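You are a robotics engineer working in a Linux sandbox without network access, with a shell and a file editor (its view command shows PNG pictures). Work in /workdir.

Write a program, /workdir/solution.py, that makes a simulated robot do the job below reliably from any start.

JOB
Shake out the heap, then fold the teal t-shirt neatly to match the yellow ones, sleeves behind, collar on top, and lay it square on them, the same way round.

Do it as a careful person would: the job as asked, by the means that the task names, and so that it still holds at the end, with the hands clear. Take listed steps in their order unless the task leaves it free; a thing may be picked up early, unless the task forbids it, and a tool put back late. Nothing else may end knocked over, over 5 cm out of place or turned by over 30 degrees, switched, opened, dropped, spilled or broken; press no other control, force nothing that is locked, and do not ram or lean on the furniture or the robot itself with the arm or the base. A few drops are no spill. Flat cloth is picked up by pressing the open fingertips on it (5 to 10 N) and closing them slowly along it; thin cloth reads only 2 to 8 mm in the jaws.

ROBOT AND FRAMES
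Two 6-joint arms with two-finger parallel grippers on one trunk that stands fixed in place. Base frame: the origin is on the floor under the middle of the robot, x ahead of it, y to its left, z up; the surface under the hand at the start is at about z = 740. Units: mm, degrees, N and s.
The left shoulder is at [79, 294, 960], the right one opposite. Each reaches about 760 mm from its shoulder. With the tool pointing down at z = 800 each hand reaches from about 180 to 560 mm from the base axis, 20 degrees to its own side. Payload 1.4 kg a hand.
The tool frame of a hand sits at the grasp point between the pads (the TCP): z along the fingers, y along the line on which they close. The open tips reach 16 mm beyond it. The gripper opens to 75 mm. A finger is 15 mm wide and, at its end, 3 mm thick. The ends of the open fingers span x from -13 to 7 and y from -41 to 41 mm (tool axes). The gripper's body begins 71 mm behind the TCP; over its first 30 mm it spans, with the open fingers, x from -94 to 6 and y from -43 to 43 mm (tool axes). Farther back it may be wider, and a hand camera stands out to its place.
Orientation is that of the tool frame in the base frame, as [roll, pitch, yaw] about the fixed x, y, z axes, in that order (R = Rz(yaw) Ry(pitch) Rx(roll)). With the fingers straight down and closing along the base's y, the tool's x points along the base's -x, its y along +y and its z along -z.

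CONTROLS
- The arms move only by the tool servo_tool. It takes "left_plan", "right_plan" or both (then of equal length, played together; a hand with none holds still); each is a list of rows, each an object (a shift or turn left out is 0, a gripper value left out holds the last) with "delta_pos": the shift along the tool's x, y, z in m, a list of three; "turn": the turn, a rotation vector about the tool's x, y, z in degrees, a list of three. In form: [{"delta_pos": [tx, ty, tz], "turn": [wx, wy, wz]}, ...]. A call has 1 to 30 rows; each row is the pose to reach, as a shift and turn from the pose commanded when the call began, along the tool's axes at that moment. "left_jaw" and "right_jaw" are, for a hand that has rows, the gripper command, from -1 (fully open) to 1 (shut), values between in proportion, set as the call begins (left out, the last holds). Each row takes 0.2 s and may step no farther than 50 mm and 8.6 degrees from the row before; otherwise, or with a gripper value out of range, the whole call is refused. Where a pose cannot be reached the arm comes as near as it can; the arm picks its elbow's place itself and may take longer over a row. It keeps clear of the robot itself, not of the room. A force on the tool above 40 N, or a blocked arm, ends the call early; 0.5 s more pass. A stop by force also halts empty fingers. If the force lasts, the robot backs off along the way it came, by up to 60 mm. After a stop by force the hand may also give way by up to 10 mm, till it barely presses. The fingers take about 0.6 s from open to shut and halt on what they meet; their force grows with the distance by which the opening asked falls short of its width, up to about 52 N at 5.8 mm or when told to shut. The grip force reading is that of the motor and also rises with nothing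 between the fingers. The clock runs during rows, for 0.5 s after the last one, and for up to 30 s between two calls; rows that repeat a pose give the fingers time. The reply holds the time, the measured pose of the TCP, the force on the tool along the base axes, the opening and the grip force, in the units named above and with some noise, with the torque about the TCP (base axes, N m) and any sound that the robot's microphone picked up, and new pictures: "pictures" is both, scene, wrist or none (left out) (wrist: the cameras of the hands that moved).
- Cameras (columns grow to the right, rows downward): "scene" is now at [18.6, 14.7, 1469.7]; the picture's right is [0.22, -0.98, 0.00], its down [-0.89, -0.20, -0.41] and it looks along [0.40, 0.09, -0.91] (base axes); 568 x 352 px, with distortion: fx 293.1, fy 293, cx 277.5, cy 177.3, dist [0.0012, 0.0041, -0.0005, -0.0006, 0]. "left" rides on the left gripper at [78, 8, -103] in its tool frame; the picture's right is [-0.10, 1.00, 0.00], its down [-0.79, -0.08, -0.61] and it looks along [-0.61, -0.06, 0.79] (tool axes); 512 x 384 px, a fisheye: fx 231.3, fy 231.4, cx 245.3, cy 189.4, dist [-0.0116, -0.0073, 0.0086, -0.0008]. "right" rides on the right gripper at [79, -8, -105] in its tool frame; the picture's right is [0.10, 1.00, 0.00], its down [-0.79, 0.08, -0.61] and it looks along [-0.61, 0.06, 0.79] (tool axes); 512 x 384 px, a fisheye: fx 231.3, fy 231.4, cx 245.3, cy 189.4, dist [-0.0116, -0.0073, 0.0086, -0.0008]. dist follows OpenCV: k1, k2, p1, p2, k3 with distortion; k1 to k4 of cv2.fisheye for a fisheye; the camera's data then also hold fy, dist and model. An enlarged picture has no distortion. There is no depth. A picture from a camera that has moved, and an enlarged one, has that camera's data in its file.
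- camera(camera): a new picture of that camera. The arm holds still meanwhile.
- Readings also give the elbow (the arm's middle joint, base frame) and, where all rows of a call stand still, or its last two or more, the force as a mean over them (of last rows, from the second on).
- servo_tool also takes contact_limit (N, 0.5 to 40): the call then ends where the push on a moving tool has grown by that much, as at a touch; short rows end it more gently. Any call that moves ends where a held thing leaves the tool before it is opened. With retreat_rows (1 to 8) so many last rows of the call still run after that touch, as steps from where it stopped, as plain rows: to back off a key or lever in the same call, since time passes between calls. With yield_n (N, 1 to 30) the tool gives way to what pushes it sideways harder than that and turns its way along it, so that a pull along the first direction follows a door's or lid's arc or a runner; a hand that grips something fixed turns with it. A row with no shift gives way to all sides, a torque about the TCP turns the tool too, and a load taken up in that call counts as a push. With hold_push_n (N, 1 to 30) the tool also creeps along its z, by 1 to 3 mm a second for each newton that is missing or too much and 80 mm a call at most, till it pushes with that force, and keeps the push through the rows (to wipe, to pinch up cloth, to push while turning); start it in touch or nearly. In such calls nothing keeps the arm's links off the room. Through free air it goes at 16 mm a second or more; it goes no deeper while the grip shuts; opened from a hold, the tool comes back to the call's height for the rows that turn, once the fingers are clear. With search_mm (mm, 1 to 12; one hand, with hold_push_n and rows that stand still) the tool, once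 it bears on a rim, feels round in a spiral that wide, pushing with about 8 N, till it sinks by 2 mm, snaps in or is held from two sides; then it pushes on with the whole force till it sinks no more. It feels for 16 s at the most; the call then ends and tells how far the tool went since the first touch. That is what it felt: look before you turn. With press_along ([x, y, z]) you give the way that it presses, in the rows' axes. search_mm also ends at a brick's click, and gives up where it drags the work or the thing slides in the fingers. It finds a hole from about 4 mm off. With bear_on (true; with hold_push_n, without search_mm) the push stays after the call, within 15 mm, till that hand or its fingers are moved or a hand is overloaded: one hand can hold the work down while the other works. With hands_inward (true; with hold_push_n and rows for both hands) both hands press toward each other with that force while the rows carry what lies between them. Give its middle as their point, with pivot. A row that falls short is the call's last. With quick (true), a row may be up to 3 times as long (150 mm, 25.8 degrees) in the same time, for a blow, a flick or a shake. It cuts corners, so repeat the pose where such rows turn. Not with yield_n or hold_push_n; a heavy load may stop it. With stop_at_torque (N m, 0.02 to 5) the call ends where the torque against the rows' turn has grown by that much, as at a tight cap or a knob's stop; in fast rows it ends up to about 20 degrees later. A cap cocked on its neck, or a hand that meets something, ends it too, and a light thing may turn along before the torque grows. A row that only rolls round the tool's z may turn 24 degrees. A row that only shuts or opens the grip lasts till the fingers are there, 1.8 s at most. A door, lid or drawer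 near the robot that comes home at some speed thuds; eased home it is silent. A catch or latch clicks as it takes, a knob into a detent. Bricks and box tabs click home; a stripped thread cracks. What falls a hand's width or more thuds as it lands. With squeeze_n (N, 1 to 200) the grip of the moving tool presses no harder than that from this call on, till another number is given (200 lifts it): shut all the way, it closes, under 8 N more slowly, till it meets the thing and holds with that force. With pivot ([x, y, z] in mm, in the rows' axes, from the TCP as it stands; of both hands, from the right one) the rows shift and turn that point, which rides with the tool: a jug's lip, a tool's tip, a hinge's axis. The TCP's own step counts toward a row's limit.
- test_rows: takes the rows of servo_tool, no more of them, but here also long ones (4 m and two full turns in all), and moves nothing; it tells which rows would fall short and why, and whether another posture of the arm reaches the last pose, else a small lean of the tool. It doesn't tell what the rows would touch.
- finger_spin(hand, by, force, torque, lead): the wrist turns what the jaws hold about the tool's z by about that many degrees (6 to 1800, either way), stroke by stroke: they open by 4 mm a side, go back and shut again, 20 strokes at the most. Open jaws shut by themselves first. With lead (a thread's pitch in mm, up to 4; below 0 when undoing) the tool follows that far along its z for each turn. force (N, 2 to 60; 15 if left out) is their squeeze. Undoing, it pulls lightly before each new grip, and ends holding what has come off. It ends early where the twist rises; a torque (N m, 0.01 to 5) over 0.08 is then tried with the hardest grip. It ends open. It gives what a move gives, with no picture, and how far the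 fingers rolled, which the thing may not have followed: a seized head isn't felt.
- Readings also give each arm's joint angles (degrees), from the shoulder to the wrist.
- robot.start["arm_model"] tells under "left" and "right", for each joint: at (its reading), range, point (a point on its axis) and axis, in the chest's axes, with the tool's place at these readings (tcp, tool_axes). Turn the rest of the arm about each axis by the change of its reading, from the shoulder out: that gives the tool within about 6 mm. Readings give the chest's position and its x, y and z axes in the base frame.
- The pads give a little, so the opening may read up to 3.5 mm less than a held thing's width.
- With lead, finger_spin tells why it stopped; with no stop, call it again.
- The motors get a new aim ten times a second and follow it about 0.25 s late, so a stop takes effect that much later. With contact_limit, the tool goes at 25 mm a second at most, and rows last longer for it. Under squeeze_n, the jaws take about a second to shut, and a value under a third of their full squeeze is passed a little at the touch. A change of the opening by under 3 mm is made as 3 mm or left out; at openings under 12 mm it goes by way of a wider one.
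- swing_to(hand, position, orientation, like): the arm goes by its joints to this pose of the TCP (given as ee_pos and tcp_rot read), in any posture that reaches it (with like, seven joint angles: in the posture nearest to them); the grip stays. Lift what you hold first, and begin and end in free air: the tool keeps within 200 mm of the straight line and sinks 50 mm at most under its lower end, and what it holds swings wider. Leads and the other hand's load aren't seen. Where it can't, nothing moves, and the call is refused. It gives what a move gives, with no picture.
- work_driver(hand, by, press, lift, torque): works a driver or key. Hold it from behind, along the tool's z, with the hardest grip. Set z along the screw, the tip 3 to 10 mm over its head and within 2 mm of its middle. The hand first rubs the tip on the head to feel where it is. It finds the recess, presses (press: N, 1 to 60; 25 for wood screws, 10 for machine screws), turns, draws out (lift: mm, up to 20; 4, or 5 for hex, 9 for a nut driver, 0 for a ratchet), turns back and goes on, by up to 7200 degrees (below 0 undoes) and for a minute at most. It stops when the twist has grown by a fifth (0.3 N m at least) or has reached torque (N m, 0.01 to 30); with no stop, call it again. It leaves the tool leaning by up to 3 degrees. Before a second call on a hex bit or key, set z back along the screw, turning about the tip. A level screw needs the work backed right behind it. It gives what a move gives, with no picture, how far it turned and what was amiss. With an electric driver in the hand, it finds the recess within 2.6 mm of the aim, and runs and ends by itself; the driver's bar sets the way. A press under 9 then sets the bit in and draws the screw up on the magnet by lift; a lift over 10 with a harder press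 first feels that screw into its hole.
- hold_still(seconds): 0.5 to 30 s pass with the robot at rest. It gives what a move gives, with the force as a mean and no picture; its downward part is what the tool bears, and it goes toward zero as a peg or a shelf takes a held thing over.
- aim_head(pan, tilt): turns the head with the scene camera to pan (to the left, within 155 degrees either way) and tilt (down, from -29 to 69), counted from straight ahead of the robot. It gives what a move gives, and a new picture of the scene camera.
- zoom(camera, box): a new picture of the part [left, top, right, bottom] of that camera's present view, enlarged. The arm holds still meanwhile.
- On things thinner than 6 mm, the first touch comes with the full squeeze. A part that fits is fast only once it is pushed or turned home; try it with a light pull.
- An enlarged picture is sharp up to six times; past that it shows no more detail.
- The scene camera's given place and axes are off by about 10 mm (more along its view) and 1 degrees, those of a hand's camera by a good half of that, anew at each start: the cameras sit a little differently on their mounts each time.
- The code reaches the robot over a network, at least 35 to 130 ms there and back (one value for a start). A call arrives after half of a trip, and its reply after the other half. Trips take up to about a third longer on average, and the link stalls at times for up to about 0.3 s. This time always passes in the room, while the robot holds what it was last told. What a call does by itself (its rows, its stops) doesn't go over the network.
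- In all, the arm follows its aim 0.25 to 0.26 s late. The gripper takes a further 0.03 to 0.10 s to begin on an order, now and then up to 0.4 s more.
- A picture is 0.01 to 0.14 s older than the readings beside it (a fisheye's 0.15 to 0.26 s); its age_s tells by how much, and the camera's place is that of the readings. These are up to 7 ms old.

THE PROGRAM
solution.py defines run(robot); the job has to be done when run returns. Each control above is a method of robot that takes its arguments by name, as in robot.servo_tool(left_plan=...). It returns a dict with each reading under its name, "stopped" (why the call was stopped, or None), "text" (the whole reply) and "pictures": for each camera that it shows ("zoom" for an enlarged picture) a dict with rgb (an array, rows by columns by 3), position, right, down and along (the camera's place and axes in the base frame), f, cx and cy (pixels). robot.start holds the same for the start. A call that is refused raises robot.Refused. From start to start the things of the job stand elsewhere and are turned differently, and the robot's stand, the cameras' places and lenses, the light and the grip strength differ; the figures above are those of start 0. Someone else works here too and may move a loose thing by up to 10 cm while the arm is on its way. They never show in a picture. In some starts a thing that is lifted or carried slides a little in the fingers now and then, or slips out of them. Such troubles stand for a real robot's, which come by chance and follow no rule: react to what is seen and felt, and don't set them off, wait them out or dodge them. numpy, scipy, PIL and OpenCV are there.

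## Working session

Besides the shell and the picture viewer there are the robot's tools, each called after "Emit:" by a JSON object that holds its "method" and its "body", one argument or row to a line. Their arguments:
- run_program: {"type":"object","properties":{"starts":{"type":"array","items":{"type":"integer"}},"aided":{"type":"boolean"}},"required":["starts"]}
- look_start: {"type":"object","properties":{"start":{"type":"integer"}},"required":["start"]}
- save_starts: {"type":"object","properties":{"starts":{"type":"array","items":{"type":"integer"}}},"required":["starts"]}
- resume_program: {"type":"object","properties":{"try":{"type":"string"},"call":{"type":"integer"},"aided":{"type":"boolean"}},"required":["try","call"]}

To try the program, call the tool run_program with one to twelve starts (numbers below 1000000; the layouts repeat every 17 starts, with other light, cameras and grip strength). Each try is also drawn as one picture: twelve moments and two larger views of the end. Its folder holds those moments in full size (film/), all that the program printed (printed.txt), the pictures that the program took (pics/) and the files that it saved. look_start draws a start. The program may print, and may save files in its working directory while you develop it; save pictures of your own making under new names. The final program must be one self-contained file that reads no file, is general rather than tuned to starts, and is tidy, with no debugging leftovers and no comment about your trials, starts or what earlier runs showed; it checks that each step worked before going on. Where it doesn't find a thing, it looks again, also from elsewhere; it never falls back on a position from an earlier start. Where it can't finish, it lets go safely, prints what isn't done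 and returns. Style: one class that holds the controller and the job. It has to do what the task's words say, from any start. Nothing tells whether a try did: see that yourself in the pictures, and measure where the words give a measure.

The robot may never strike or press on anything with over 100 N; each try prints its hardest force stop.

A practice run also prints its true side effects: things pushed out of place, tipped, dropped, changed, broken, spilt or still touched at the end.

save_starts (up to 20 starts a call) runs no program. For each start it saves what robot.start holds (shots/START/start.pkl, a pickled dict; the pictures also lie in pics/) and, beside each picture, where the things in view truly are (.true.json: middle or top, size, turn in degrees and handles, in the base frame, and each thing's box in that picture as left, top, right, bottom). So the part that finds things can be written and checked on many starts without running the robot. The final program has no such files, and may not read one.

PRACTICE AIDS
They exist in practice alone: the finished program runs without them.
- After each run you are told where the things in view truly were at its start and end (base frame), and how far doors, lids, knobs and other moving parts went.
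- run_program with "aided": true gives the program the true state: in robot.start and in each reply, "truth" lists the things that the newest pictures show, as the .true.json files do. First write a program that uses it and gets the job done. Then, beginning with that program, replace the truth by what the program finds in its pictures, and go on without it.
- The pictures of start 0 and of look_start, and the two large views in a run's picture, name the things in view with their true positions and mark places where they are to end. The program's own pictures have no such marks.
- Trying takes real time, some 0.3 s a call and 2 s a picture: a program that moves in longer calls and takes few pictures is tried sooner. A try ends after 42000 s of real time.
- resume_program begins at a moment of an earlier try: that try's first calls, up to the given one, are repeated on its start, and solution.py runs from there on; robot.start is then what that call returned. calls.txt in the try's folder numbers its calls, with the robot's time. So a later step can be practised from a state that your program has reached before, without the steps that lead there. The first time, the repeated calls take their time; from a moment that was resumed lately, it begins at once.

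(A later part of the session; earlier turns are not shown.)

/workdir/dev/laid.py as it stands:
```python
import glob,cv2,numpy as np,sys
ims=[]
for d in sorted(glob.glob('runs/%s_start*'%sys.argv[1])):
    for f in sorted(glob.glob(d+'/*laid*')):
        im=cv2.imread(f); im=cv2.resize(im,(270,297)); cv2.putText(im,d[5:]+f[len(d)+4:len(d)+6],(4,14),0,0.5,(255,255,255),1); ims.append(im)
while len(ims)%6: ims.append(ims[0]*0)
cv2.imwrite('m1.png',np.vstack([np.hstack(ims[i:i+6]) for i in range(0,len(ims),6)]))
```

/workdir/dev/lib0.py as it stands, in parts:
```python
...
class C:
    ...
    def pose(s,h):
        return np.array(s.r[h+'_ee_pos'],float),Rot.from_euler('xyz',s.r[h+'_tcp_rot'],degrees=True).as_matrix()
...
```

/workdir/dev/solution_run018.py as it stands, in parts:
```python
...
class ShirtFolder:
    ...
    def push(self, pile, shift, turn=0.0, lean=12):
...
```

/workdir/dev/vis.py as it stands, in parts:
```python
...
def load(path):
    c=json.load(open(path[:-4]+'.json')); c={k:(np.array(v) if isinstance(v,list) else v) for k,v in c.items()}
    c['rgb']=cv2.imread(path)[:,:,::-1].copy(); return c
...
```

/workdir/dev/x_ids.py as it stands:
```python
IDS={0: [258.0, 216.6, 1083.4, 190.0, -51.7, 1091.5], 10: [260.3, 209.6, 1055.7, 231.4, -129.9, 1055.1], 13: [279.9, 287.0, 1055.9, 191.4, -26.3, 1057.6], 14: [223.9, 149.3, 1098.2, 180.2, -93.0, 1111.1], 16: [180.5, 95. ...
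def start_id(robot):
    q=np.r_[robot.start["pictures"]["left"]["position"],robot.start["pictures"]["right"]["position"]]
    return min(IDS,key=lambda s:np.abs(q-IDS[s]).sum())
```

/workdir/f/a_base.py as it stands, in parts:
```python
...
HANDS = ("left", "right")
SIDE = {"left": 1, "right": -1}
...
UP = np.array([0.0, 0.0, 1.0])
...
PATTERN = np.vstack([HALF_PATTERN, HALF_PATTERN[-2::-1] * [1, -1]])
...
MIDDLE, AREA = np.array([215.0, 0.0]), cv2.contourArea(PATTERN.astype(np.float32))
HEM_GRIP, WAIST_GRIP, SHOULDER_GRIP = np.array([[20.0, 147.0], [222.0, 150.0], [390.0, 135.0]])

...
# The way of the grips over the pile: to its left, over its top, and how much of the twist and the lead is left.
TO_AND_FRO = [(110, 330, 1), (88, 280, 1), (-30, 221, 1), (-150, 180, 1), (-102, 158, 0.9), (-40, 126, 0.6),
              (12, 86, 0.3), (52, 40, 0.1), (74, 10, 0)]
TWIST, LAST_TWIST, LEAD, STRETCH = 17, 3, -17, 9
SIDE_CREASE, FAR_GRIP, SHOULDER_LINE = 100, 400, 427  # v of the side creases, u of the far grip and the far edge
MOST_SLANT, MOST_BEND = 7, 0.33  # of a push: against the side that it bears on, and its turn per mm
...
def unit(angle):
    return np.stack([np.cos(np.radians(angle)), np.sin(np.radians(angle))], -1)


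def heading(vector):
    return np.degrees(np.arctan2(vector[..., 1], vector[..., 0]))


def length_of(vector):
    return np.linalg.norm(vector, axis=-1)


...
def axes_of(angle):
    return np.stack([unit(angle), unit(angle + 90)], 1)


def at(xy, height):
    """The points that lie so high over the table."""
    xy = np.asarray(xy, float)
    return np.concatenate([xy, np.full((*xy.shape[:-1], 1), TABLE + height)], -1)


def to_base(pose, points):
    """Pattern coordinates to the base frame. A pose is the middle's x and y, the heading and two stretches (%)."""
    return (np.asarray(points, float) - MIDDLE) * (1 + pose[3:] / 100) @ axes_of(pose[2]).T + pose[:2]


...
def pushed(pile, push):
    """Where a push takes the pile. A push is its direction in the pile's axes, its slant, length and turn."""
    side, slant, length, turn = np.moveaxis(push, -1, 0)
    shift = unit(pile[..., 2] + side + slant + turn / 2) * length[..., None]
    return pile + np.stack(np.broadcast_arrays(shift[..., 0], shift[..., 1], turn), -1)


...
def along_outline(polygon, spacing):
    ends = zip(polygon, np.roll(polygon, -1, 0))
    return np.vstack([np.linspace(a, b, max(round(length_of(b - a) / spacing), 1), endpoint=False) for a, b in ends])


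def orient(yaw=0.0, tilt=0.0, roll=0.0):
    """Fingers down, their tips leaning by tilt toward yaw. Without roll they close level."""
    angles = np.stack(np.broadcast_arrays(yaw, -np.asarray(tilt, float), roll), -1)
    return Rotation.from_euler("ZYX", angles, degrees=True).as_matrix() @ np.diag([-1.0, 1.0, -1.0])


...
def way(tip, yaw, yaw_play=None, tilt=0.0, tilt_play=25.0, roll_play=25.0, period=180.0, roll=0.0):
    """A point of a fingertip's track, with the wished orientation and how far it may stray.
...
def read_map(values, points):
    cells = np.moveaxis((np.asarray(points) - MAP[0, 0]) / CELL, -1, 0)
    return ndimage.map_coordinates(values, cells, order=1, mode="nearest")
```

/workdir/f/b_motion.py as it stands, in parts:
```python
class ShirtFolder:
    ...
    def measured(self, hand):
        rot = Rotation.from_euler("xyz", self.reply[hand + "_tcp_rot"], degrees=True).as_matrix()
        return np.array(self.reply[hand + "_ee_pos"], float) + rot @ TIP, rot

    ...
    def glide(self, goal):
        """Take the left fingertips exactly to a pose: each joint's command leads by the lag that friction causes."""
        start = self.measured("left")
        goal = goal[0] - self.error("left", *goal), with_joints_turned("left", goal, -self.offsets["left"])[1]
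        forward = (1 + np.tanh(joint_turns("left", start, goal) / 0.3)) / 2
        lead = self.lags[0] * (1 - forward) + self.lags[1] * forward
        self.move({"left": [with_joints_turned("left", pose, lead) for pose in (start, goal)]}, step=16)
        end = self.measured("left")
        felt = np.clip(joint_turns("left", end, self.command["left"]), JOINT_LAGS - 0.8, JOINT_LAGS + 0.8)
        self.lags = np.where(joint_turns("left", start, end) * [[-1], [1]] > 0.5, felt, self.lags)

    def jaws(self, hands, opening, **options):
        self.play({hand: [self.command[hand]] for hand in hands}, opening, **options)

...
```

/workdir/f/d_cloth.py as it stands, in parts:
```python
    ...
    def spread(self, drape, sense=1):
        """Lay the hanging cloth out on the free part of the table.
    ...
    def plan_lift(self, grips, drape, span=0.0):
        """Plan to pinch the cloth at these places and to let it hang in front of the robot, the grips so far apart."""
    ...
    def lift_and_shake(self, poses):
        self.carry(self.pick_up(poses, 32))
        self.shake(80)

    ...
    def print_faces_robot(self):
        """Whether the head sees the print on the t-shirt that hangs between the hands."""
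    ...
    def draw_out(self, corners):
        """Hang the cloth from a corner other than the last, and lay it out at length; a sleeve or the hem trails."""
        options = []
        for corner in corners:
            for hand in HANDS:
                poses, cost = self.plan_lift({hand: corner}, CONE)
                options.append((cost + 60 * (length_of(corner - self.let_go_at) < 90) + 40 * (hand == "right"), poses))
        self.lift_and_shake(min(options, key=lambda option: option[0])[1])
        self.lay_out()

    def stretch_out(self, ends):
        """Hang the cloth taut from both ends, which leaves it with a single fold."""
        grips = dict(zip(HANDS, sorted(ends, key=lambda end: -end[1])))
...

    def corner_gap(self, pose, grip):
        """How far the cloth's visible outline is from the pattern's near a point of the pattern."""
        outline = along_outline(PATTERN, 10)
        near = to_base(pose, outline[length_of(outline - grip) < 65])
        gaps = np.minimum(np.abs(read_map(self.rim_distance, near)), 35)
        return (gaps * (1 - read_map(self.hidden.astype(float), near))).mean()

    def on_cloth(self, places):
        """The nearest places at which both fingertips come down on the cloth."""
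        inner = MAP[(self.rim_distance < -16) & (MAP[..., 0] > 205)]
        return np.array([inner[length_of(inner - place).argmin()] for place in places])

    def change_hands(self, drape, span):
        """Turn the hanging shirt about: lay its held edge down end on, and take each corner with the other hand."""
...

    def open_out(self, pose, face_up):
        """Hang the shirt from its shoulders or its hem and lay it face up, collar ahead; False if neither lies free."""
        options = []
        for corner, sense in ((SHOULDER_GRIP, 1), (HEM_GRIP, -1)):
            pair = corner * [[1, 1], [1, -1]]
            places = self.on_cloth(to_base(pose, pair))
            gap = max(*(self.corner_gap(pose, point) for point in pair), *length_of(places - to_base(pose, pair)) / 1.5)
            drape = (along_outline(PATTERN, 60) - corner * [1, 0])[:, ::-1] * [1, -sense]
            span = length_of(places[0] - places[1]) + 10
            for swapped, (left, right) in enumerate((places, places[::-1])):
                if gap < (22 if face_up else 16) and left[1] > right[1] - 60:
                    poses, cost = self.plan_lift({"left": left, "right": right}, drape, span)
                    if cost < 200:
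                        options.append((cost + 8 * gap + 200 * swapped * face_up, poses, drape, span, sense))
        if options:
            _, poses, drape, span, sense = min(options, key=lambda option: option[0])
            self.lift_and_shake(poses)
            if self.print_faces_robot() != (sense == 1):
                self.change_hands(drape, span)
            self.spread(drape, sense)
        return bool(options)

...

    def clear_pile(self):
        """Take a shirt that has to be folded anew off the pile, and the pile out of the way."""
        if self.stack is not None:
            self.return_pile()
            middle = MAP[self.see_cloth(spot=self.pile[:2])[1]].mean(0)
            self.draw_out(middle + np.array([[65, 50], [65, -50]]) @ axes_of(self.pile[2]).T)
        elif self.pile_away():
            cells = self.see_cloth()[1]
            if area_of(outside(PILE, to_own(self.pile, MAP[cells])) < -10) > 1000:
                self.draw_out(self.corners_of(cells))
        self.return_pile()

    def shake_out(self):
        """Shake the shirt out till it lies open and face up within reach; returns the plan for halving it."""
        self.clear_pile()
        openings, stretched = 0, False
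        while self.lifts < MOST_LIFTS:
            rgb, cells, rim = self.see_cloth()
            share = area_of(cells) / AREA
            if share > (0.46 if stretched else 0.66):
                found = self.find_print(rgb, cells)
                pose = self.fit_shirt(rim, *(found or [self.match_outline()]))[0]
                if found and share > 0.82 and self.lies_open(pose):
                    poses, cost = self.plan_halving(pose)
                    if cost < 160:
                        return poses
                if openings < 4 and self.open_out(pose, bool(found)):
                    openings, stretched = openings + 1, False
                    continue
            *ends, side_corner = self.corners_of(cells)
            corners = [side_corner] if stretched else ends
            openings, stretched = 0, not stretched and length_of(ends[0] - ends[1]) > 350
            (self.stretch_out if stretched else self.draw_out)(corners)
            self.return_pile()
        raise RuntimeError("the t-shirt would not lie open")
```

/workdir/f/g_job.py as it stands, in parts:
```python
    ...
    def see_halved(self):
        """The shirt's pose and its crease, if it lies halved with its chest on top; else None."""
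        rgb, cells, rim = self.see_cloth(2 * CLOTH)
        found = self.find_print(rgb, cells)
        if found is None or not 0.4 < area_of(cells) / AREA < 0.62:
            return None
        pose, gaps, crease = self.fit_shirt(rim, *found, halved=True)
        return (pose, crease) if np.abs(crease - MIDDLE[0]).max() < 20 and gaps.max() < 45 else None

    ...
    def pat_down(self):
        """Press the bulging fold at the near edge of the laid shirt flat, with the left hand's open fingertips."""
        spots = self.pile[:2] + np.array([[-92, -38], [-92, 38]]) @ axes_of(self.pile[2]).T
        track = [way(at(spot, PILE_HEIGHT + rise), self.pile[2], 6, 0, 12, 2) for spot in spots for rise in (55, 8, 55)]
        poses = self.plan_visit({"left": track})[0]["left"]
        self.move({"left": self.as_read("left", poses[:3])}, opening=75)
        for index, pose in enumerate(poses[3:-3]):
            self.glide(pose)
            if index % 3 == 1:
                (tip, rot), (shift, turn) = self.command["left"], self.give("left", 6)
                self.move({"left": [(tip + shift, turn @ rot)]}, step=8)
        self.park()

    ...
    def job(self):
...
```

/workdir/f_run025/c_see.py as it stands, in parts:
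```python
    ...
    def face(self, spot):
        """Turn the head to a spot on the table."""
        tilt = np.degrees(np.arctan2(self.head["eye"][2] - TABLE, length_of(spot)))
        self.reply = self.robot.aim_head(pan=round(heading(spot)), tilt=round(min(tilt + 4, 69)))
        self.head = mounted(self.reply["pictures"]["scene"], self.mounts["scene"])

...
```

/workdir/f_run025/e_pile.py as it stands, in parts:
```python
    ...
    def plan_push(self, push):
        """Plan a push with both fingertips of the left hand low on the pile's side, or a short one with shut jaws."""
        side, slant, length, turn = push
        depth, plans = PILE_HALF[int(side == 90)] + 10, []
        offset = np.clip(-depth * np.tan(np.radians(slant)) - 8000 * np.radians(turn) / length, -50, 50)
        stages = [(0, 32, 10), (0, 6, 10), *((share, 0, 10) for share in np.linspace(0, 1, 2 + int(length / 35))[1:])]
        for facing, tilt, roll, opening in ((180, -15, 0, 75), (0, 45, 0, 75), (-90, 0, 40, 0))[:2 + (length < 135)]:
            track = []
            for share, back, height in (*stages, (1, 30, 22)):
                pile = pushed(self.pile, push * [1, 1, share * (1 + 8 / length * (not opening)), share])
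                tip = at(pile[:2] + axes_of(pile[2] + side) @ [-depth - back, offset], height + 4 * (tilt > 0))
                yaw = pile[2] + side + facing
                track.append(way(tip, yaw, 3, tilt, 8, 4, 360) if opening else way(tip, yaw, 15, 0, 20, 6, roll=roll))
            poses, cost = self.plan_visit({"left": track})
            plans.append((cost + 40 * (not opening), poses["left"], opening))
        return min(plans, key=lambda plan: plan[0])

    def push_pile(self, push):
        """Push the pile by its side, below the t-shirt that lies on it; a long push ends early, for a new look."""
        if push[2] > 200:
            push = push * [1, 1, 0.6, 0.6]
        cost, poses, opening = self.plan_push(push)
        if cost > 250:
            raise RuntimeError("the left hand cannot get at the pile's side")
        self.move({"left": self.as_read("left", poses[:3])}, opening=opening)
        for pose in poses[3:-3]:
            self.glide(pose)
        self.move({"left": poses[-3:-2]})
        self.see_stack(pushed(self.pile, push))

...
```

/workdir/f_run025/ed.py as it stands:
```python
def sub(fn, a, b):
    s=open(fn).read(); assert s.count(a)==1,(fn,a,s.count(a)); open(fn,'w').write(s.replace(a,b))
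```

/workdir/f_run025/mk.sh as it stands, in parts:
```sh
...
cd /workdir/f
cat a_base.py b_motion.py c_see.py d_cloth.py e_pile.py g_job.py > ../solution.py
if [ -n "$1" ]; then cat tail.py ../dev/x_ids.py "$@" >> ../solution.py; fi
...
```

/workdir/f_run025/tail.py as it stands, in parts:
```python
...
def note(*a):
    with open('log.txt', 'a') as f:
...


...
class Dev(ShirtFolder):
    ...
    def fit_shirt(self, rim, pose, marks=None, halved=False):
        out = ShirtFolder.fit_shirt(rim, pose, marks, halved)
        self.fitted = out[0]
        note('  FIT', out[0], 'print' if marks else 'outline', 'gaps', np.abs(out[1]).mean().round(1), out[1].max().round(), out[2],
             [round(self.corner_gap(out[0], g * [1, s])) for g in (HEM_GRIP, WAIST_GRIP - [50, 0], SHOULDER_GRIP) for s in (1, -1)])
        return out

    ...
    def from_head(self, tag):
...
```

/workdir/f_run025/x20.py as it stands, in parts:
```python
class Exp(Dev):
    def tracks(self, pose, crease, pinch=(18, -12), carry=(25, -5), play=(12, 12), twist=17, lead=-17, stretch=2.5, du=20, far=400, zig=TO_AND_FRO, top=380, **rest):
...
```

```bash
cd /workdir/f; cat > mkids.py <<'EOF'
import pickle,glob,numpy as np
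ids={}
for f in glob.glob('/workdir/shots/3???/start.pkl'):
    p=pickle.load(open(f,'rb'))['pictures']
    ids[int(f.split('/')[-2])]=np.r_[p['left']['position'],p['right']['position']].round(1).tolist()
open('/workdir/dev/x_ids.py','w').write('\nIDS=%r\ndef start_id(robot):\n    q=np.r_[robot.start["pictures"]["left"]["position"],robot.start["pictures"]["right"]["position"]]\n    return min(IDS,key=lambda s:np.abs(q-IDS[s]).sum())\n'%ids)
A=np.array(list(ids.values())); D=np.abs(A[:,None]-A).sum(-1)+1e3*np.eye(len(A)); print(len(ids),D.min())
EOF
python3 mkids.py; cat > p12.py <<'EOF'
from ed import sub
sub('a_base.py', '[222.0, 150.0]', '[213.0, 150.0]')
sub('a_base.py', '''TO_AND_FRO = [(110, 330, 1), (88, 280, 1), (-30, 221, 1), (-150, 180, 1), (-102, 158, 0.9), (-40, 126, 0.6),
              (12, 86, 0.3), (52, 40, 0.1), (74, 10, 0)]''', '''TO_AND_FRO = [(118, 326, 1), (96, 276, 1), (-24, 215, 1), (-145, 173, 1), (-98, 151, 0.9), (-39, 121, 0.6),
              (11, 83, 0.3), (49, 39, 0.1), (71, 10, 0)]''')
sub('a_base.py', 'SHOULDER_LINE = 100, 400, 427', 'SHOULDER_LINE = 96, 400, 427')
sub('g_job.py', 'np.abs(crease - MIDDLE[0]).max() < 20', 'np.abs(crease - WAIST_GRIP[0] + 3).max() < 22')
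sub('g_job.py', '[[-92, -38], [-92, 38]]', '[[-95, -38], [-95, 38]]')
# pushes
sub('e_pile.py', '''        """Plan a push with both fingertips of the left hand low on the pile's side, or a short one with shut jaws."""''',
 '''        """Plan a push low on the pile's side, with both fingertips of the left hand or else side on with shut jaws."""''')
sub('e_pile.py', '''        for facing, tilt, roll, opening in ((180, -15, 0, 75), (0, 45, 0, 75), (-90, 0, 40, 0))[:2 + (length < 135)]:
            track = []
            for share, back, height in (*stages, (1, 30, 22)):
                pile = pushed(self.pile, push * [1, 1, share * (1 + 8 / length * (not opening)), share])
                tip = at(pile[:2] + axes_of(pile[2] + side) @ [-depth - back, offset], height + 4 * (tilt > 0))
                yaw = pile[2] + side + facing
                track.append(way(tip, yaw, 3, tilt, 8, 4, 360) if opening else way(tip, yaw, 15, 0, 20, 6, roll=roll))
''', '''        for opening in (75, 0):
            track = []
            for share, back, height in (*stages, (1, 30, 22)):
                pile = pushed(self.pile, push * [1, 1, share * (1 + 8 / length * (not opening)), share])
                tip = at(pile[:2] + axes_of(pile[2] + side) @ [-depth - back, offset], height)
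                if opening:
                    track.append(way(tip, pile[2] + side + 180, 3, -15, 8, 4, period=360))
                else:
                    track.append(way(tip, pile[2] + side - 90, 15, 0, 20, 6, roll=40))
''')
sub('e_pile.py', '''        if push[2] > 200:
''', '''        if push[2] > (200 if push[0] == 90 else 130):
''')
sub('b_motion.py', '''        end = self.measured("left")
''', '''        if "left" in self.adrift:
            raise RuntimeError("the left hand fell short of its place")
        end = self.measured("left")
''')
# halving grips follow the cloth
sub('g_job.py', '''        for hand in HANDS:
            tracks[hand] = [way(at(to_base(pose, WAIST_GRIP * [1, SIDE[hand]]), 0), pose[2] + 90, 6, roll_play=1)]
            for place, turn, height in path:
                across = goal[2] + turn + 90
                tip = at(place + SIDE[hand] * (WAIST_GRIP[1] + 3) * unit(across), height)
''', '''        for hand in HANDS:
            waist = np.linspace(to_base(pose, WAIST_GRIP * [1, SIDE[hand]]), first, 50)
            grip = waist[np.argmax(read_map(self.rim_distance, waist) < -14)]
            tracks[hand] = [way(at(grip, 0), pose[2] + 90, 6, roll_play=1)]
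            for place, turn, height in path:
                across = goal[2] + turn + 90
                tip = at(place + SIDE[hand] * (length_of(grip - first) + 3) * unit(across), height)
''')
# opening out
sub('a_base.py', '''def orient(''', '''def drape_from(grips):
    """The pattern's outline (across toward the first grip, down) as it hangs from two of its points."""
    own = (along_outline(PATTERN, 60) - grips.mean(0)) @ axes_of(heading(grips[0] - grips[1]))
    return own * [1, np.sign(own[:, 1].mean())]


def orient(''')
s=open('d_cloth.py').read()
a,b=s.index('    def open_out('),s.index('    def clear_pile(')
s=s[:a]+'''    def open_out(self, pose, face_up, nearly_open):
        """Hang the shirt from its shoulders or its hem, or else from one side, and lay it face up.

        False if none of these edges lies free.
        """
        edges = [(SHOULDER_GRIP * [[1, 1], [1, -1]], 1), (HEM_GRIP * [[1, 1], [1, -1]], -1)]
        if not nearly_open:
            edges += [(np.array([HEM_GRIP, SHOULDER_GRIP]) * [1, side], 0) for side in (1, -1)]
        options = []
        for grips, sense in edges:
            places = self.on_cloth(to_base(pose, grips))
            gap = max(self.corner_gap(pose, grips), *length_of(places - to_base(pose, grips)) / 1.5)
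            span = length_of(places[0] - places[1]) + 10
            for order in (1, -1):
                (left, right), drape = places[::order], drape_from(grips[::order])
                if gap < (35 if face_up and nearly_open else 20) and left[1] > right[1] - 60:
                    poses, cost = self.plan_lift({"left": left, "right": right}, drape, span)
                    detour = not sense or face_up and order < 0
                    if cost < 200:
                        options.append((cost + 8 * gap + 200 * detour, poses, drape, span, sense))
        if options:
            _, poses, drape, span, sense = min(options, key=lambda option: option[0])
            self.lift_and_shake(poses)
            facing = 1 if self.print_faces_robot() else -1
            if facing == -sense:
                self.change_hands(drape, span)
            self.spread(drape, sense or facing)
        return bool(options)

    def lies_open(self, pose, leeway):
        limits = ((HEM_GRIP, 14), (WAIST_GRIP - [40, 0], 9))
        return all(self.corner_gap(pose, grip * [[1, 1], [1, -1]]) < limit + leeway for grip, limit in limits)

'''+s[b:]
open('d_cloth.py','w').write(s)
sub('d_cloth.py', '''    def corner_gap(self, pose, grip):
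        """How far the cloth's visible outline is from the pattern's near a point of the pattern."""
        outline = along_outline(PATTERN, 10)
        near = to_base(pose, outline[length_of(outline - grip) < 65])
        gaps = np.minimum(np.abs(read_map(self.rim_distance, near)), 35)
        return (gaps * (1 - read_map(self.hidden.astype(float), near))).mean()
''', '''    def corner_gap(self, pose, grips):
        """How far the cloth's visible outline is from the pattern's, near the worst of these points of the pattern."""
        outline = along_outline(PATTERN, 10)
        gaps = np.minimum(np.abs(read_map(self.rim_distance, to_base(pose, outline))), 35)
        gaps *= 1 - read_map(self.hidden.astype(float), to_base(pose, outline))
        return max(gaps[length_of(outline - grip) < 65].mean() for grip in grips)
''')
sub('d_cloth.py', '''                if found and share > 0.82 and self.lies_open(pose):''', '''                if found and share > 0.79 and self.lies_open(pose, 11 * openings):''')
sub('d_cloth.py', '''self.open_out(pose, bool(found)):''', '''self.open_out(pose, bool(found), share > 0.73):''')
sub('tail.py', '''[round(self.corner_gap(out[0], g * [1, s])) for g''', '''[round(self.corner_gap(out[0], [g * [1, s]])) for g''')
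EOF
python3 p12.py; cat > x27.py <<'EOF'


class Exp(Dev):
    deeper = 0

    def plan_laying(self, pose, crease):
        poses, cost = super().plan_laying(pose, crease)
        tip, rot = poses['right'][3]
        poses['right'][3] = tip - self.deeper * UP, rot
        return poses, cost

    def pat_down(self):
        self.face(self.pile[:2])
        self.from_head('laid0')
        super().pat_down()

    def return_pile(self):
        pass


def run(robot):
    global MOST_LIFTS, MOST_GOES, STRETCH
    MOST_LIFTS, MOST_GOES = 3, 2
    c = Exp(robot)
    k = (start_id(robot) - 3072) // 17
    c.deeper, STRETCH = [(0, 9), (7, 9), (0, 17), (7, 17)][k // 3]
    note('VARIANT', k, c.deeper, STRETCH)
    c.job()
EOF
./mk.sh x27.py; python3 o16.py | cut -c1-170 | grep -E "/0 |c[0-9]{3}"
```

```text
12 35.899999999999935
1663 ../solution.py
0 (441, 492, 33) cr 0.0 [ 0  0 50 -6] c60/0 -86/-5/40 [ 90  -3 143  19] c19/75 -85/-10/0 [90 -3 97 13] c11/75 -65/-15/0 [441. 492.  33.] 3
1 (306, 492, 18) cr 0.0 [ 90   0 140  38] c16/75 -75/-10/0 [ 90   5 136 -27] c5/75 -51/-15/0 [306. 492.  19.] 2
2 (455, 437, -13) cr 0.0 [ 90   1 179 -20] c12/75 -86/-15/0 [455. 437. -13.] 1
3 (530, 452, 2) cr 0.0 [  0   0  65 -14] c61/0 -90/-5/40 [ 90  -1 195   9] c16/75 -96/-15/0 [530. 452.   1.] 2
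4 (389, 464, 8) cr 0.0 [ 90   7 129   3] c12/75 -82/-15/0 [90  7 86 -2] c11/75 -81/-15/0 [392. 465.   8.] 2
5 (433, 500, -20) cr 0.0 [ 90   0 110   6] c11/75 -81/-15/0 [ 90   2 134 -32] c25/75 -85/-15/0 [433. 500. -19.] 2
6 (439, 417, -8) cr 0.0 [ 90   4 159 -14] c12/75 -86/-15/0 [439. 417.  -7.] 1
7 (379, 601, 6) cr 0.0 [ 90   5 210   0] c12/75 -83/-15/0 [ 90   5 140   0] c11/75 -83/-15/0 [379. 601.   7.] 2
8 (420, 485, 15) cr 0.0 [ 90  -2 137   3] c11/75 -82/-15/0 [90 -3 92  4] c11/75 -79/-15/0 [420. 485.  14.] 2
9 (499, 355, -22) cr 0.0 [ 0  0 35 -6] c61/0 -76/-5/40 [ 90   2  96 -23] c15/75 -96/-15/0 [499. 355. -22.] 2
10 (529, 467, -30) cr 0.0 [ 90  -7 134 -24] c13/75 -89/-15/0 [ 90  -7  93 -14] c48/0 -21/0/40 [525. 469. -31.] 2
11 (408, 465, -15) cr 0.0 [90  0 95 16] c12/75 -78/-15/0 [ 90   4 117 -36] c10/75 -76/-15/0 [408. 465. -13.] 2
12 (307, 538, 46) cr 0.0 [ 90  -1 189  25] c11/75 -79/-15/0 [ 90   0 131  14] c7/75 -55/-15/0 [307. 538.  46.] 2
13 (245, 500, 20) cr 29.0 [ 90   0 125  41] c26/75 -73/-10/0 [ 90   4 185 -24] c5/75 -46/-15/0 [273. 510.  24.] 2
14 (429, 460, 35) cr 0.0 [ 90   0  80 -13] c12/75 -87/-15/0 [ 90  -5 124  41] c16/75 -86/-15/0 [429. 460.  35.] 2
15 (525, 418, 1) cr 0.0 [  0   0  65 -11] c61/0 -88/-5/40 [ 90  -2 158   3] c16/75 -93/-15/0 [525. 418.  -0.] 2
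16 (566, 278, 9) cr 0.0 [  0   1 118   3] c56/0 -82/0/40 [566. 278.  10.] 1
```

Emit:
{"method": "run_program", "body": {
  "starts": [3072,3089,3106,3123,3140,3157,3174,3191,3208,3225,3242,3259],
  "aided": true
}}

```text
start 3072: the program ran to its end; ended at 136 s after 72 calls; force stops 0; side effects: tee pile was pushed out of place; picture: runs/028_start3072/film.png
truly, at the start (base frame, mm): teal t-shirt middle [465.0, 142.0, 742.0], its own corners (two of the hem, then the upper outer ends) [[199.0, 245.0, 742.0], [282.0, -77.0, 742.0], [639.0, -74.0, 743.0], [513.0, 414.0, 743.0]], the middle of its top edge [661.0, 192.0, 742.0], 100% lying open; folded yellow t-shirt middle [307.0, 538.0, 771.0], turned -44.0 degrees; folded yellow t-shirt middle [311.0, 545.0, 750.0], turned -47.0 degrees
truly, at the end (base frame, mm): teal t-shirt middle [456.0, 254.0, 792.0], its own corners (two of the hem, then the upper outer ends) [[550.0, 280.0, 783.0], [542.0, 202.0, 783.0], [498.0, 277.0, 783.0], [483.0, 212.0, 788.0]], the middle of its top edge [573.0, 264.0, 783.0], 30% lying open; folded yellow t-shirt middle [465.0, 258.0, 771.0], turned -86.0 degrees; folded yellow t-shirt middle [475.0, 259.0, 750.0], turned -89.0 degrees
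faults []
Not done: the pile is not back in its place

start 3089: the program ran to its end; ended at 139 s after 72 calls; force stops 0; side effects: tee pile was pushed out of place; picture: runs/028_start3089/film.png
truly, at the start (base frame, mm): teal t-shirt middle [465.0, 142.0, 742.0], its own corners (two of the hem, then the upper outer ends) [[199.0, 245.0, 742.0], [282.0, -77.0, 742.0], [639.0, -74.0, 743.0], [513.0, 414.0, 743.0]], the middle of its top edge [661.0, 192.0, 742.0], 100% lying open; folded yellow t-shirt middle [307.0, 538.0, 771.0], turned -44.0 degrees; folded yellow t-shirt middle [311.0, 545.0, 750.0], turned -47.0 degrees
truly, at the end (base frame, mm): teal t-shirt middle [459.0, 255.0, 794.0], its own corners (two of the hem, then the upper outer ends) [[549.0, 315.0, 783.0], [530.0, 255.0, 791.0], [489.0, 304.0, 783.0], [488.0, 228.0, 792.0]], the middle of its top edge [578.0, 260.0, 783.0], 29% lying open; folded yellow t-shirt middle [465.0, 262.0, 771.0], turned -85.0 degrees; folded yellow t-shirt middle [476.0, 263.0, 750.0], turned -88.0 degrees
faults []
Not done: the pile is not back in its place

start 3106: the program ran to its end; ended at 170 s after 90 calls; force stops 0; side effects: tee pile was pushed out of place; picture: runs/028_start3106/film.png
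truly, at the start (base frame, mm): teal t-shirt middle [465.0, 142.0, 742.0], its own corners (two of the hem, then the upper outer ends) [[199.0, 245.0, 742.0], [282.0, -77.0, 742.0], [639.0, -74.0, 743.0], [513.0, 414.0, 743.0]], the middle of its top edge [661.0, 192.0, 742.0], 100% lying open; folded yellow t-shirt middle [307.0, 538.0, 771.0], turned -44.0 degrees; folded yellow t-shirt middle [311.0, 545.0, 750.0], turned -47.0 degrees
truly, at the end (base frame, mm): teal t-shirt middle [425.0, 65.0, 772.0], its own corners (two of the hem, then the upper outer ends) [[442.0, 26.0, 786.0], [435.0, 7.0, 751.0], [449.0, 18.0, 741.0], [360.0, 57.0, 741.0]], the middle of its top edge [470.0, 87.0, 741.0], 19% lying open; folded yellow t-shirt middle [502.0, 299.0, 771.0], turned -75.0 degrees; folded yellow t-shirt middle [511.0, 303.0, 750.0], turned -78.0 degrees
Not yet right: the t-shirt does not lie folded on the pile
Trouble: the t-shirt would not lie open
Not done: the t-shirt does not lie folded on the pile; the pile is not back in its place

start 3123: the program ran to its end; ended at 135 s after 72 calls; force stops 0; side effects: tee pile was pushed out of place; picture: runs/028_start3123/film.png
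truly, at the start (base frame, mm): teal t-shirt middle [465.0, 142.0, 742.0], its own corners (two of the hem, then the upper outer ends) [[199.0, 245.0, 742.0], [282.0, -77.0, 742.0], [639.0, -74.0, 743.0], [513.0, 414.0, 743.0]], the middle of its top edge [661.0, 192.0, 742.0], 100% lying open; folded yellow t-shirt middle [307.0, 538.0, 771.0], turned -44.0 degrees; folded yellow t-shirt middle [311.0, 545.0, 750.0], turned -47.0 degrees
truly, at the end (base frame, mm): teal t-shirt middle [463.0, 248.0, 793.0], its own corners (two of the hem, then the upper outer ends) [[564.0, 295.0, 783.0], [533.0, 219.0, 785.0], [494.0, 285.0, 783.0], [500.0, 213.0, 791.0]], the middle of its top edge [580.0, 254.0, 783.0], 29% lying open; folded yellow t-shirt middle [466.0, 256.0, 771.0], turned -86.0 degrees; folded yellow t-shirt middle [476.0, 257.0, 750.0], turned -89.0 degrees
faults []
Not done: the pile is not back in its place

start 3140: the program ran to its end; ended at 140 s after 72 calls; force stops 0; side effects: tee pile was pushed out of place; picture: runs/028_start3140/film.png
truly, at the start (base frame, mm): teal t-shirt middle [465.0, 142.0, 742.0], its own corners (two of the hem, then the upper outer ends) [[199.0, 245.0, 742.0], [282.0, -77.0, 742.0], [639.0, -74.0, 743.0], [513.0, 414.0, 743.0]], the middle of its top edge [661.0, 192.0, 742.0], 100% lying open; folded yellow t-shirt middle [307.0, 538.0, 771.0], turned -44.0 degrees; folded yellow t-shirt middle [311.0, 545.0, 750.0], turned -47.0 degrees
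truly, at the end (base frame, mm): teal t-shirt middle [456.0, 252.0, 793.0], its own corners (two of the hem, then the upper outer ends) [[560.0, 293.0, 783.0], [521.0, 240.0, 785.0], [478.0, 299.0, 783.0], [491.0, 222.0, 793.0]], the middle of its top edge [574.0, 254.0, 783.0], 29% lying open; folded yellow t-shirt middle [466.0, 257.0, 771.0], turned -86.0 degrees; folded yellow t-shirt middle [476.0, 258.0, 750.0], turned -88.0 degrees
faults []
Not done: the pile is not back in its place

start 3157: the program ran to its end; ended at 142 s after 72 calls; force stops 0; side effects: tee pile was pushed out of place; picture: runs/028_start3157/film.png
truly, at the start (base frame, mm): teal t-shirt middle [465.0, 142.0, 742.0], its own corners (two of the hem, then the upper outer ends) [[199.0, 245.0, 742.0], [282.0, -77.0, 742.0], [639.0, -74.0, 743.0], [513.0, 414.0, 743.0]], the middle of its top edge [661.0, 192.0, 742.0], 100% lying open; folded yellow t-shirt middle [307.0, 538.0, 771.0], turned -44.0 degrees; folded yellow t-shirt middle [311.0, 545.0, 750.0], turned -47.0 degrees
truly, at the end (base frame, mm): teal t-shirt middle [461.0, 261.0, 793.0], its own corners (two of the hem, then the upper outer ends) [[537.0, 293.0, 783.0], [538.0, 222.0, 784.0], [488.0, 291.0, 782.0], [496.0, 240.0, 791.0]], the middle of its top edge [579.0, 264.0, 783.0], 30% lying open; folded yellow t-shirt middle [465.0, 265.0, 771.0], turned -86.0 degrees; folded yellow t-shirt middle [475.0, 266.0, 750.0], turned -89.0 degrees
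faults []
Not done: the pile is not back in its place

start 3174: the program ran to its end; ended at 143 s after 72 calls; force stops 0; side effects: tee pile was pushed out of place; picture: runs/028_start3174/film.png
truly, at the start (base frame, mm): teal t-shirt middle [465.0, 142.0, 742.0], its own corners (two of the hem, then the upper outer ends) [[199.0, 245.0, 742.0], [282.0, -77.0, 742.0], [639.0, -74.0, 743.0], [513.0, 414.0, 743.0]], the middle of its top edge [661.0, 192.0, 742.0], 100% lying open; folded yellow t-shirt middle [307.0, 538.0, 771.0], turned -44.0 degrees; folded yellow t-shirt middle [311.0, 545.0, 750.0], turned -47.0 degrees
truly, at the end (base frame, mm): teal t-shirt middle [457.0, 255.0, 793.0], its own corners (two of the hem, then the upper outer ends) [[552.0, 286.0, 784.0], [530.0, 234.0, 794.0], [477.0, 298.0, 783.0], [484.0, 222.0, 792.0]], the middle of its top edge [572.0, 261.0, 783.0], 29% lying open; folded yellow t-shirt middle [462.0, 259.0, 771.0], turned -86.0 degrees; folded yellow t-shirt middle [472.0, 259.0, 750.0], turned -89.0 degrees
faults []
Not done: the pile is not back in its place

start 3191: the program ran to its end; ended at 144 s after 72 calls; force stops 0; side effects: tee pile was pushed out of place; picture: runs/028_start3191/film.png
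truly, at the start (base frame, mm): teal t-shirt middle [465.0, 142.0, 742.0], its own corners (two of the hem, then the upper outer ends) [[199.0, 245.0, 742.0], [282.0, -77.0, 742.0], [639.0, -74.0, 743.0], [513.0, 414.0, 743.0]], the middle of its top edge [661.0, 192.0, 742.0], 100% lying open; folded yellow t-shirt middle [307.0, 538.0, 771.0], turned -44.0 degrees; folded yellow t-shirt middle [311.0, 545.0, 750.0], turned -47.0 degrees
truly, at the end (base frame, mm): teal t-shirt middle [460.0, 259.0, 793.0], its own corners (two of the hem, then the upper outer ends) [[553.0, 288.0, 783.0], [548.0, 223.0, 783.0], [472.0, 285.0, 782.0], [487.0, 224.0, 789.0]], the middle of its top edge [576.0, 269.0, 784.0], 30% lying open; folded yellow t-shirt middle [466.0, 260.0, 771.0], turned -86.0 degrees; folded yellow t-shirt middle [476.0, 261.0, 750.0], turned -89.0 degrees
faults []
Not done: the pile is not back in its place

start 3208: the program ran to its end; ended at 141 s after 72 calls; force stops 0; side effects: tee pile was pushed out of place; picture: runs/028_start3208/film.png
truly, at the start (base frame, mm): teal t-shirt middle [465.0, 142.0, 742.0], its own corners (two of the hem, then the upper outer ends) [[199.0, 245.0, 742.0], [282.0, -77.0, 742.0], [639.0, -74.0, 743.0], [513.0, 414.0, 743.0]], the middle of its top edge [661.0, 192.0, 742.0], 100% lying open; folded yellow t-shirt middle [307.0, 538.0, 771.0], turned -44.0 degrees; folded yellow t-shirt middle [311.0, 545.0, 750.0], turned -47.0 degrees
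truly, at the end (base frame, mm): teal t-shirt middle [459.0, 267.0, 793.0], its own corners (two of the hem, then the upper outer ends) [[553.0, 323.0, 784.0], [507.0, 275.0, 787.0], [479.0, 314.0, 783.0], [503.0, 269.0, 793.0]], the middle of its top edge [580.0, 262.0, 782.0], 30% lying open; folded yellow t-shirt middle [463.0, 266.0, 771.0], turned -86.0 degrees; folded yellow t-shirt middle [473.0, 267.0, 750.0], turned -89.0 degrees
faults ["the t-shirt's chest is not smooth"]
Not done: the pile is not back in its place

start 3225: the program ran to its end; ended at 141 s after 72 calls; force stops 0; side effects: tee pile was pushed out of place; picture: runs/028_start3225/film.png
truly, at the start (base frame, mm): teal t-shirt middle [465.0, 142.0, 742.0], its own corners (two of the hem, then the upper outer ends) [[199.0, 245.0, 742.0], [282.0, -77.0, 742.0], [639.0, -74.0, 743.0], [513.0, 414.0, 743.0]], the middle of its top edge [661.0, 192.0, 742.0], 100% lying open; folded yellow t-shirt middle [307.0, 538.0, 771.0], turned -44.0 degrees; folded yellow t-shirt middle [311.0, 545.0, 750.0], turned -47.0 degrees
truly, at the end (base frame, mm): teal t-shirt middle [457.0, 253.0, 792.0], its own corners (two of the hem, then the upper outer ends) [[543.0, 287.0, 783.0], [540.0, 215.0, 783.0], [460.0, 278.0, 783.0], [466.0, 229.0, 787.0]], the middle of its top edge [575.0, 256.0, 783.0], 31% lying open; folded yellow t-shirt middle [465.0, 255.0, 771.0], turned -86.0 degrees; folded yellow t-shirt middle [475.0, 256.0, 750.0], turned -89.0 degrees
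faults []
Not done: the pile is not back in its place

start 3242: the program ran to its end; ended at 137 s after 74 calls; force stops 0; side effects: tee pile was pushed out of place; picture: runs/028_start3242/film.png
truly, at the start (base frame, mm): teal t-shirt middle [465.0, 142.0, 742.0], its own corners (two of the hem, then the upper outer ends) [[199.0, 245.0, 742.0], [282.0, -77.0, 742.0], [639.0, -74.0, 743.0], [513.0, 414.0, 743.0]], the middle of its top edge [661.0, 192.0, 742.0], 100% lying open; folded yellow t-shirt middle [307.0, 538.0, 771.0], turned -44.0 degrees; folded yellow t-shirt middle [311.0, 545.0, 750.0], turned -47.0 degrees
truly, at the end (base frame, mm): teal t-shirt middle [454.0, 253.0, 793.0], its own corners (two of the hem, then the upper outer ends) [[548.0, 279.0, 783.0], [517.0, 240.0, 784.0], [481.0, 282.0, 783.0], [480.0, 213.0, 798.0]], the middle of its top edge [569.0, 274.0, 784.0], 29% lying open; folded yellow t-shirt middle [465.0, 261.0, 771.0], turned -86.0 degrees; folded yellow t-shirt middle [475.0, 261.0, 750.0], turned -89.0 degrees
faults []
Not done: the pile is not back in its place

start 3259: the program ran to its end; ended at 138 s after 72 calls; force stops 0; side effects: tee pile was pushed out of place; picture: runs/028_start3259/film.png
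truly, at the start (base frame, mm): teal t-shirt middle [465.0, 142.0, 742.0], its own corners (two of the hem, then the upper outer ends) [[199.0, 245.0, 742.0], [282.0, -77.0, 742.0], [639.0, -74.0, 743.0], [513.0, 414.0, 743.0]], the middle of its top edge [661.0, 192.0, 742.0], 100% lying open; folded yellow t-shirt middle [307.0, 538.0, 771.0], turned -44.0 degrees; folded yellow t-shirt middle [311.0, 545.0, 750.0], turned -47.0 degrees
truly, at the end (base frame, mm): teal t-shirt middle [458.0, 257.0, 793.0], its own corners (two of the hem, then the upper outer ends) [[556.0, 297.0, 783.0], [535.0, 241.0, 783.0], [465.0, 293.0, 783.0], [484.0, 218.0, 791.0]], the middle of its top edge [576.0, 263.0, 782.0], 30% lying open; folded yellow t-shirt middle [464.0, 259.0, 771.0], turned -87.0 degrees; folded yellow t-shirt middle [474.0, 260.0, 750.0], turned -90.0 degrees
faults []
Not done: the pile is not back in its place
```

```bash
cd /workdir; python3 dev/laid.py 028; for d in runs/028_*; do echo $(echo $d | cut -c15-) $(grep -E "^VARIANT" $d/log.txt) $(grep -E "^LAID" $d/log.txt | grep -o "top [0-9]*") $(grep JUDGE $d/log.txt | sed -e 's/.*edges//' -e 's/pile.*//' -e 's/\.0//g'); done; sed -n '/OP lay_on/,/JUDGE/p' runs/028_start3106/log.txt | cut -c1-200
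```

```text
3072 VARIANT 0 0 9 top 42 top 30 [[-112, 106], [-108, 98]] extremes [[-116, 113], [-113, 99]]
3089 VARIANT 1 0 9 top 42 top 36 [[-110, 111], [-102, 87]] extremes [[-115, 122], [-104, 88]]
3106 VARIANT 2 0 9 top 56 JUDGE ['the t-shirt does not lie folded on the JUDGE ['the t-shirt does not lie folded on the
3123 VARIANT 3 7 9 top 40 top 37 [[-106, 107], [-105, 88]] extremes [[-114, 114], [-110, 91]]
3140 VARIANT 4 7 9 top 41 top 34 [[-116, 109], [-101, 92]] extremes [[-121, 121], [-106, 95]]
3157 VARIANT 5 7 9 top 45 top 37 [[-107, 111], [-104, 96]] extremes [[-116, 120], [-111, 98]]
3174 VARIANT 6 0 17 top 43 top 34 [[-105, 105], [-100, 94]] extremes [[-112, 112], [-101, 96]]
3191 VARIANT 7 0 17 top 43 top 35 [[-105, 107], [-101, 98]] extremes [[-110, 115], [-102, 100]]
3208 VARIANT 8 0 17 top 40 top 39 [[-110, 111], [-95, 102]] extremes [[-125, 126], [-96, 106]]
3225 VARIANT 9 7 17 top 46 top 37 [[-105, 105], [-106, 103]] extremes [[-109, 112], [-109, 108]]
3242 VARIANT 10 7 17 top 41 top 32 [[-111, 101], [-104, 93]] extremes [[-113, 110], [-107, 95]]
3259 VARIANT 11 7 17 top 43 top 36 [[-107, 112], [-98, 97]] extremes [[-115, 126], [-101, 98]]
OP lay_on_pile {'right': array([319. , -58.5, 741. ]), 'left': array([415.5,  80. , 741. ])} {'right': '55/35/0', 'left': '55/-10/0'}
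  aim r None q [ 0.   0.6 -0.2  2.   3.  -2.1] shift [  1.2 -13.8 -10.6]
  aim l None q [ 0.5  0.3 -0.2  1.   0.1 -2.7] shift [-0.3  2.8 -0.1]
  held t=95.3 real=955 | r p=[331 -33 760] d=[13 12  7] F=[ 2  4 -2] w=4.4 | l p=[421  71 745] d=[ 5 -6  1] F=[ 6 -1  0] w=4.4
  carried t=101.7 real=1119 | r p=[ 281  340 1136] d=[ 3 -4  5] F=[-3 -6 -1] w=4.4 | l p=[ 464  404 1109] d=[-5 -1 -1] F=[-6 -4 -5] w=4.2
  carried t=106.7 real=1241 | r p=[375 104 961] d=[  0   3 -10] F=[7 6 1] w=4.4 | l p=[548 155 959] d=[-11  -1   3] F=[-12   0  -4] w=4.2
  carried t=112.1 real=1417 | r p=[359 339 822] d=[ 1 -1 10] F=[-3 -6  3] w=4.4 | l p=[547 338 793] d=[-10 -10  -2] F=[10 -1  1] w=4.1
LAID0 centre [-34 -12  13] top 56.0 neck [121   7  -2] corners [-113  -66] [-147    7] [55 37] [ -3 -22] open 0.31
  plan 1 l 3/0/0 3/0/0 3/0/0 3/0/0 3/0/0 3/0/0 3/5/0 3/10/0 3/10/0
   glide [368 225 835] miss [-4.  0. -2.] [ 0.1  0.7 -0.4] F [ 0. -0.  4.]
   glide [371 224 790] miss [-0. -1.  0.] [0.1 0.4 0.2] F [-0.  0.  4.]
   glide [377 224 842] miss [ 5. -1.  5.] [-0.3 -1.3 -0.1] F [-1. -1. -3.]
   glide [368 301 833] miss [ 1. -0. -4.] [-0.1 -0.6  0.7] F [ 6. -1. -0.]
   glide [365 300 791] miss [-3. -1.  1.] [-0.   0.5 -0.5] F [0. 1. 3.]
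   glide [368 301 837] miss [ 0. -0. -0.] [-0.   0.2 -0.3] F [ 0.  0. -3.]
SEE 5 share 0.29 t=137 real=1809 [(0.32, 832.0, [[352, 198], [315, 270], [516, 310], [460, 248]])]
JUDGE ['the t-shirt does not lie folded on the pile']
```

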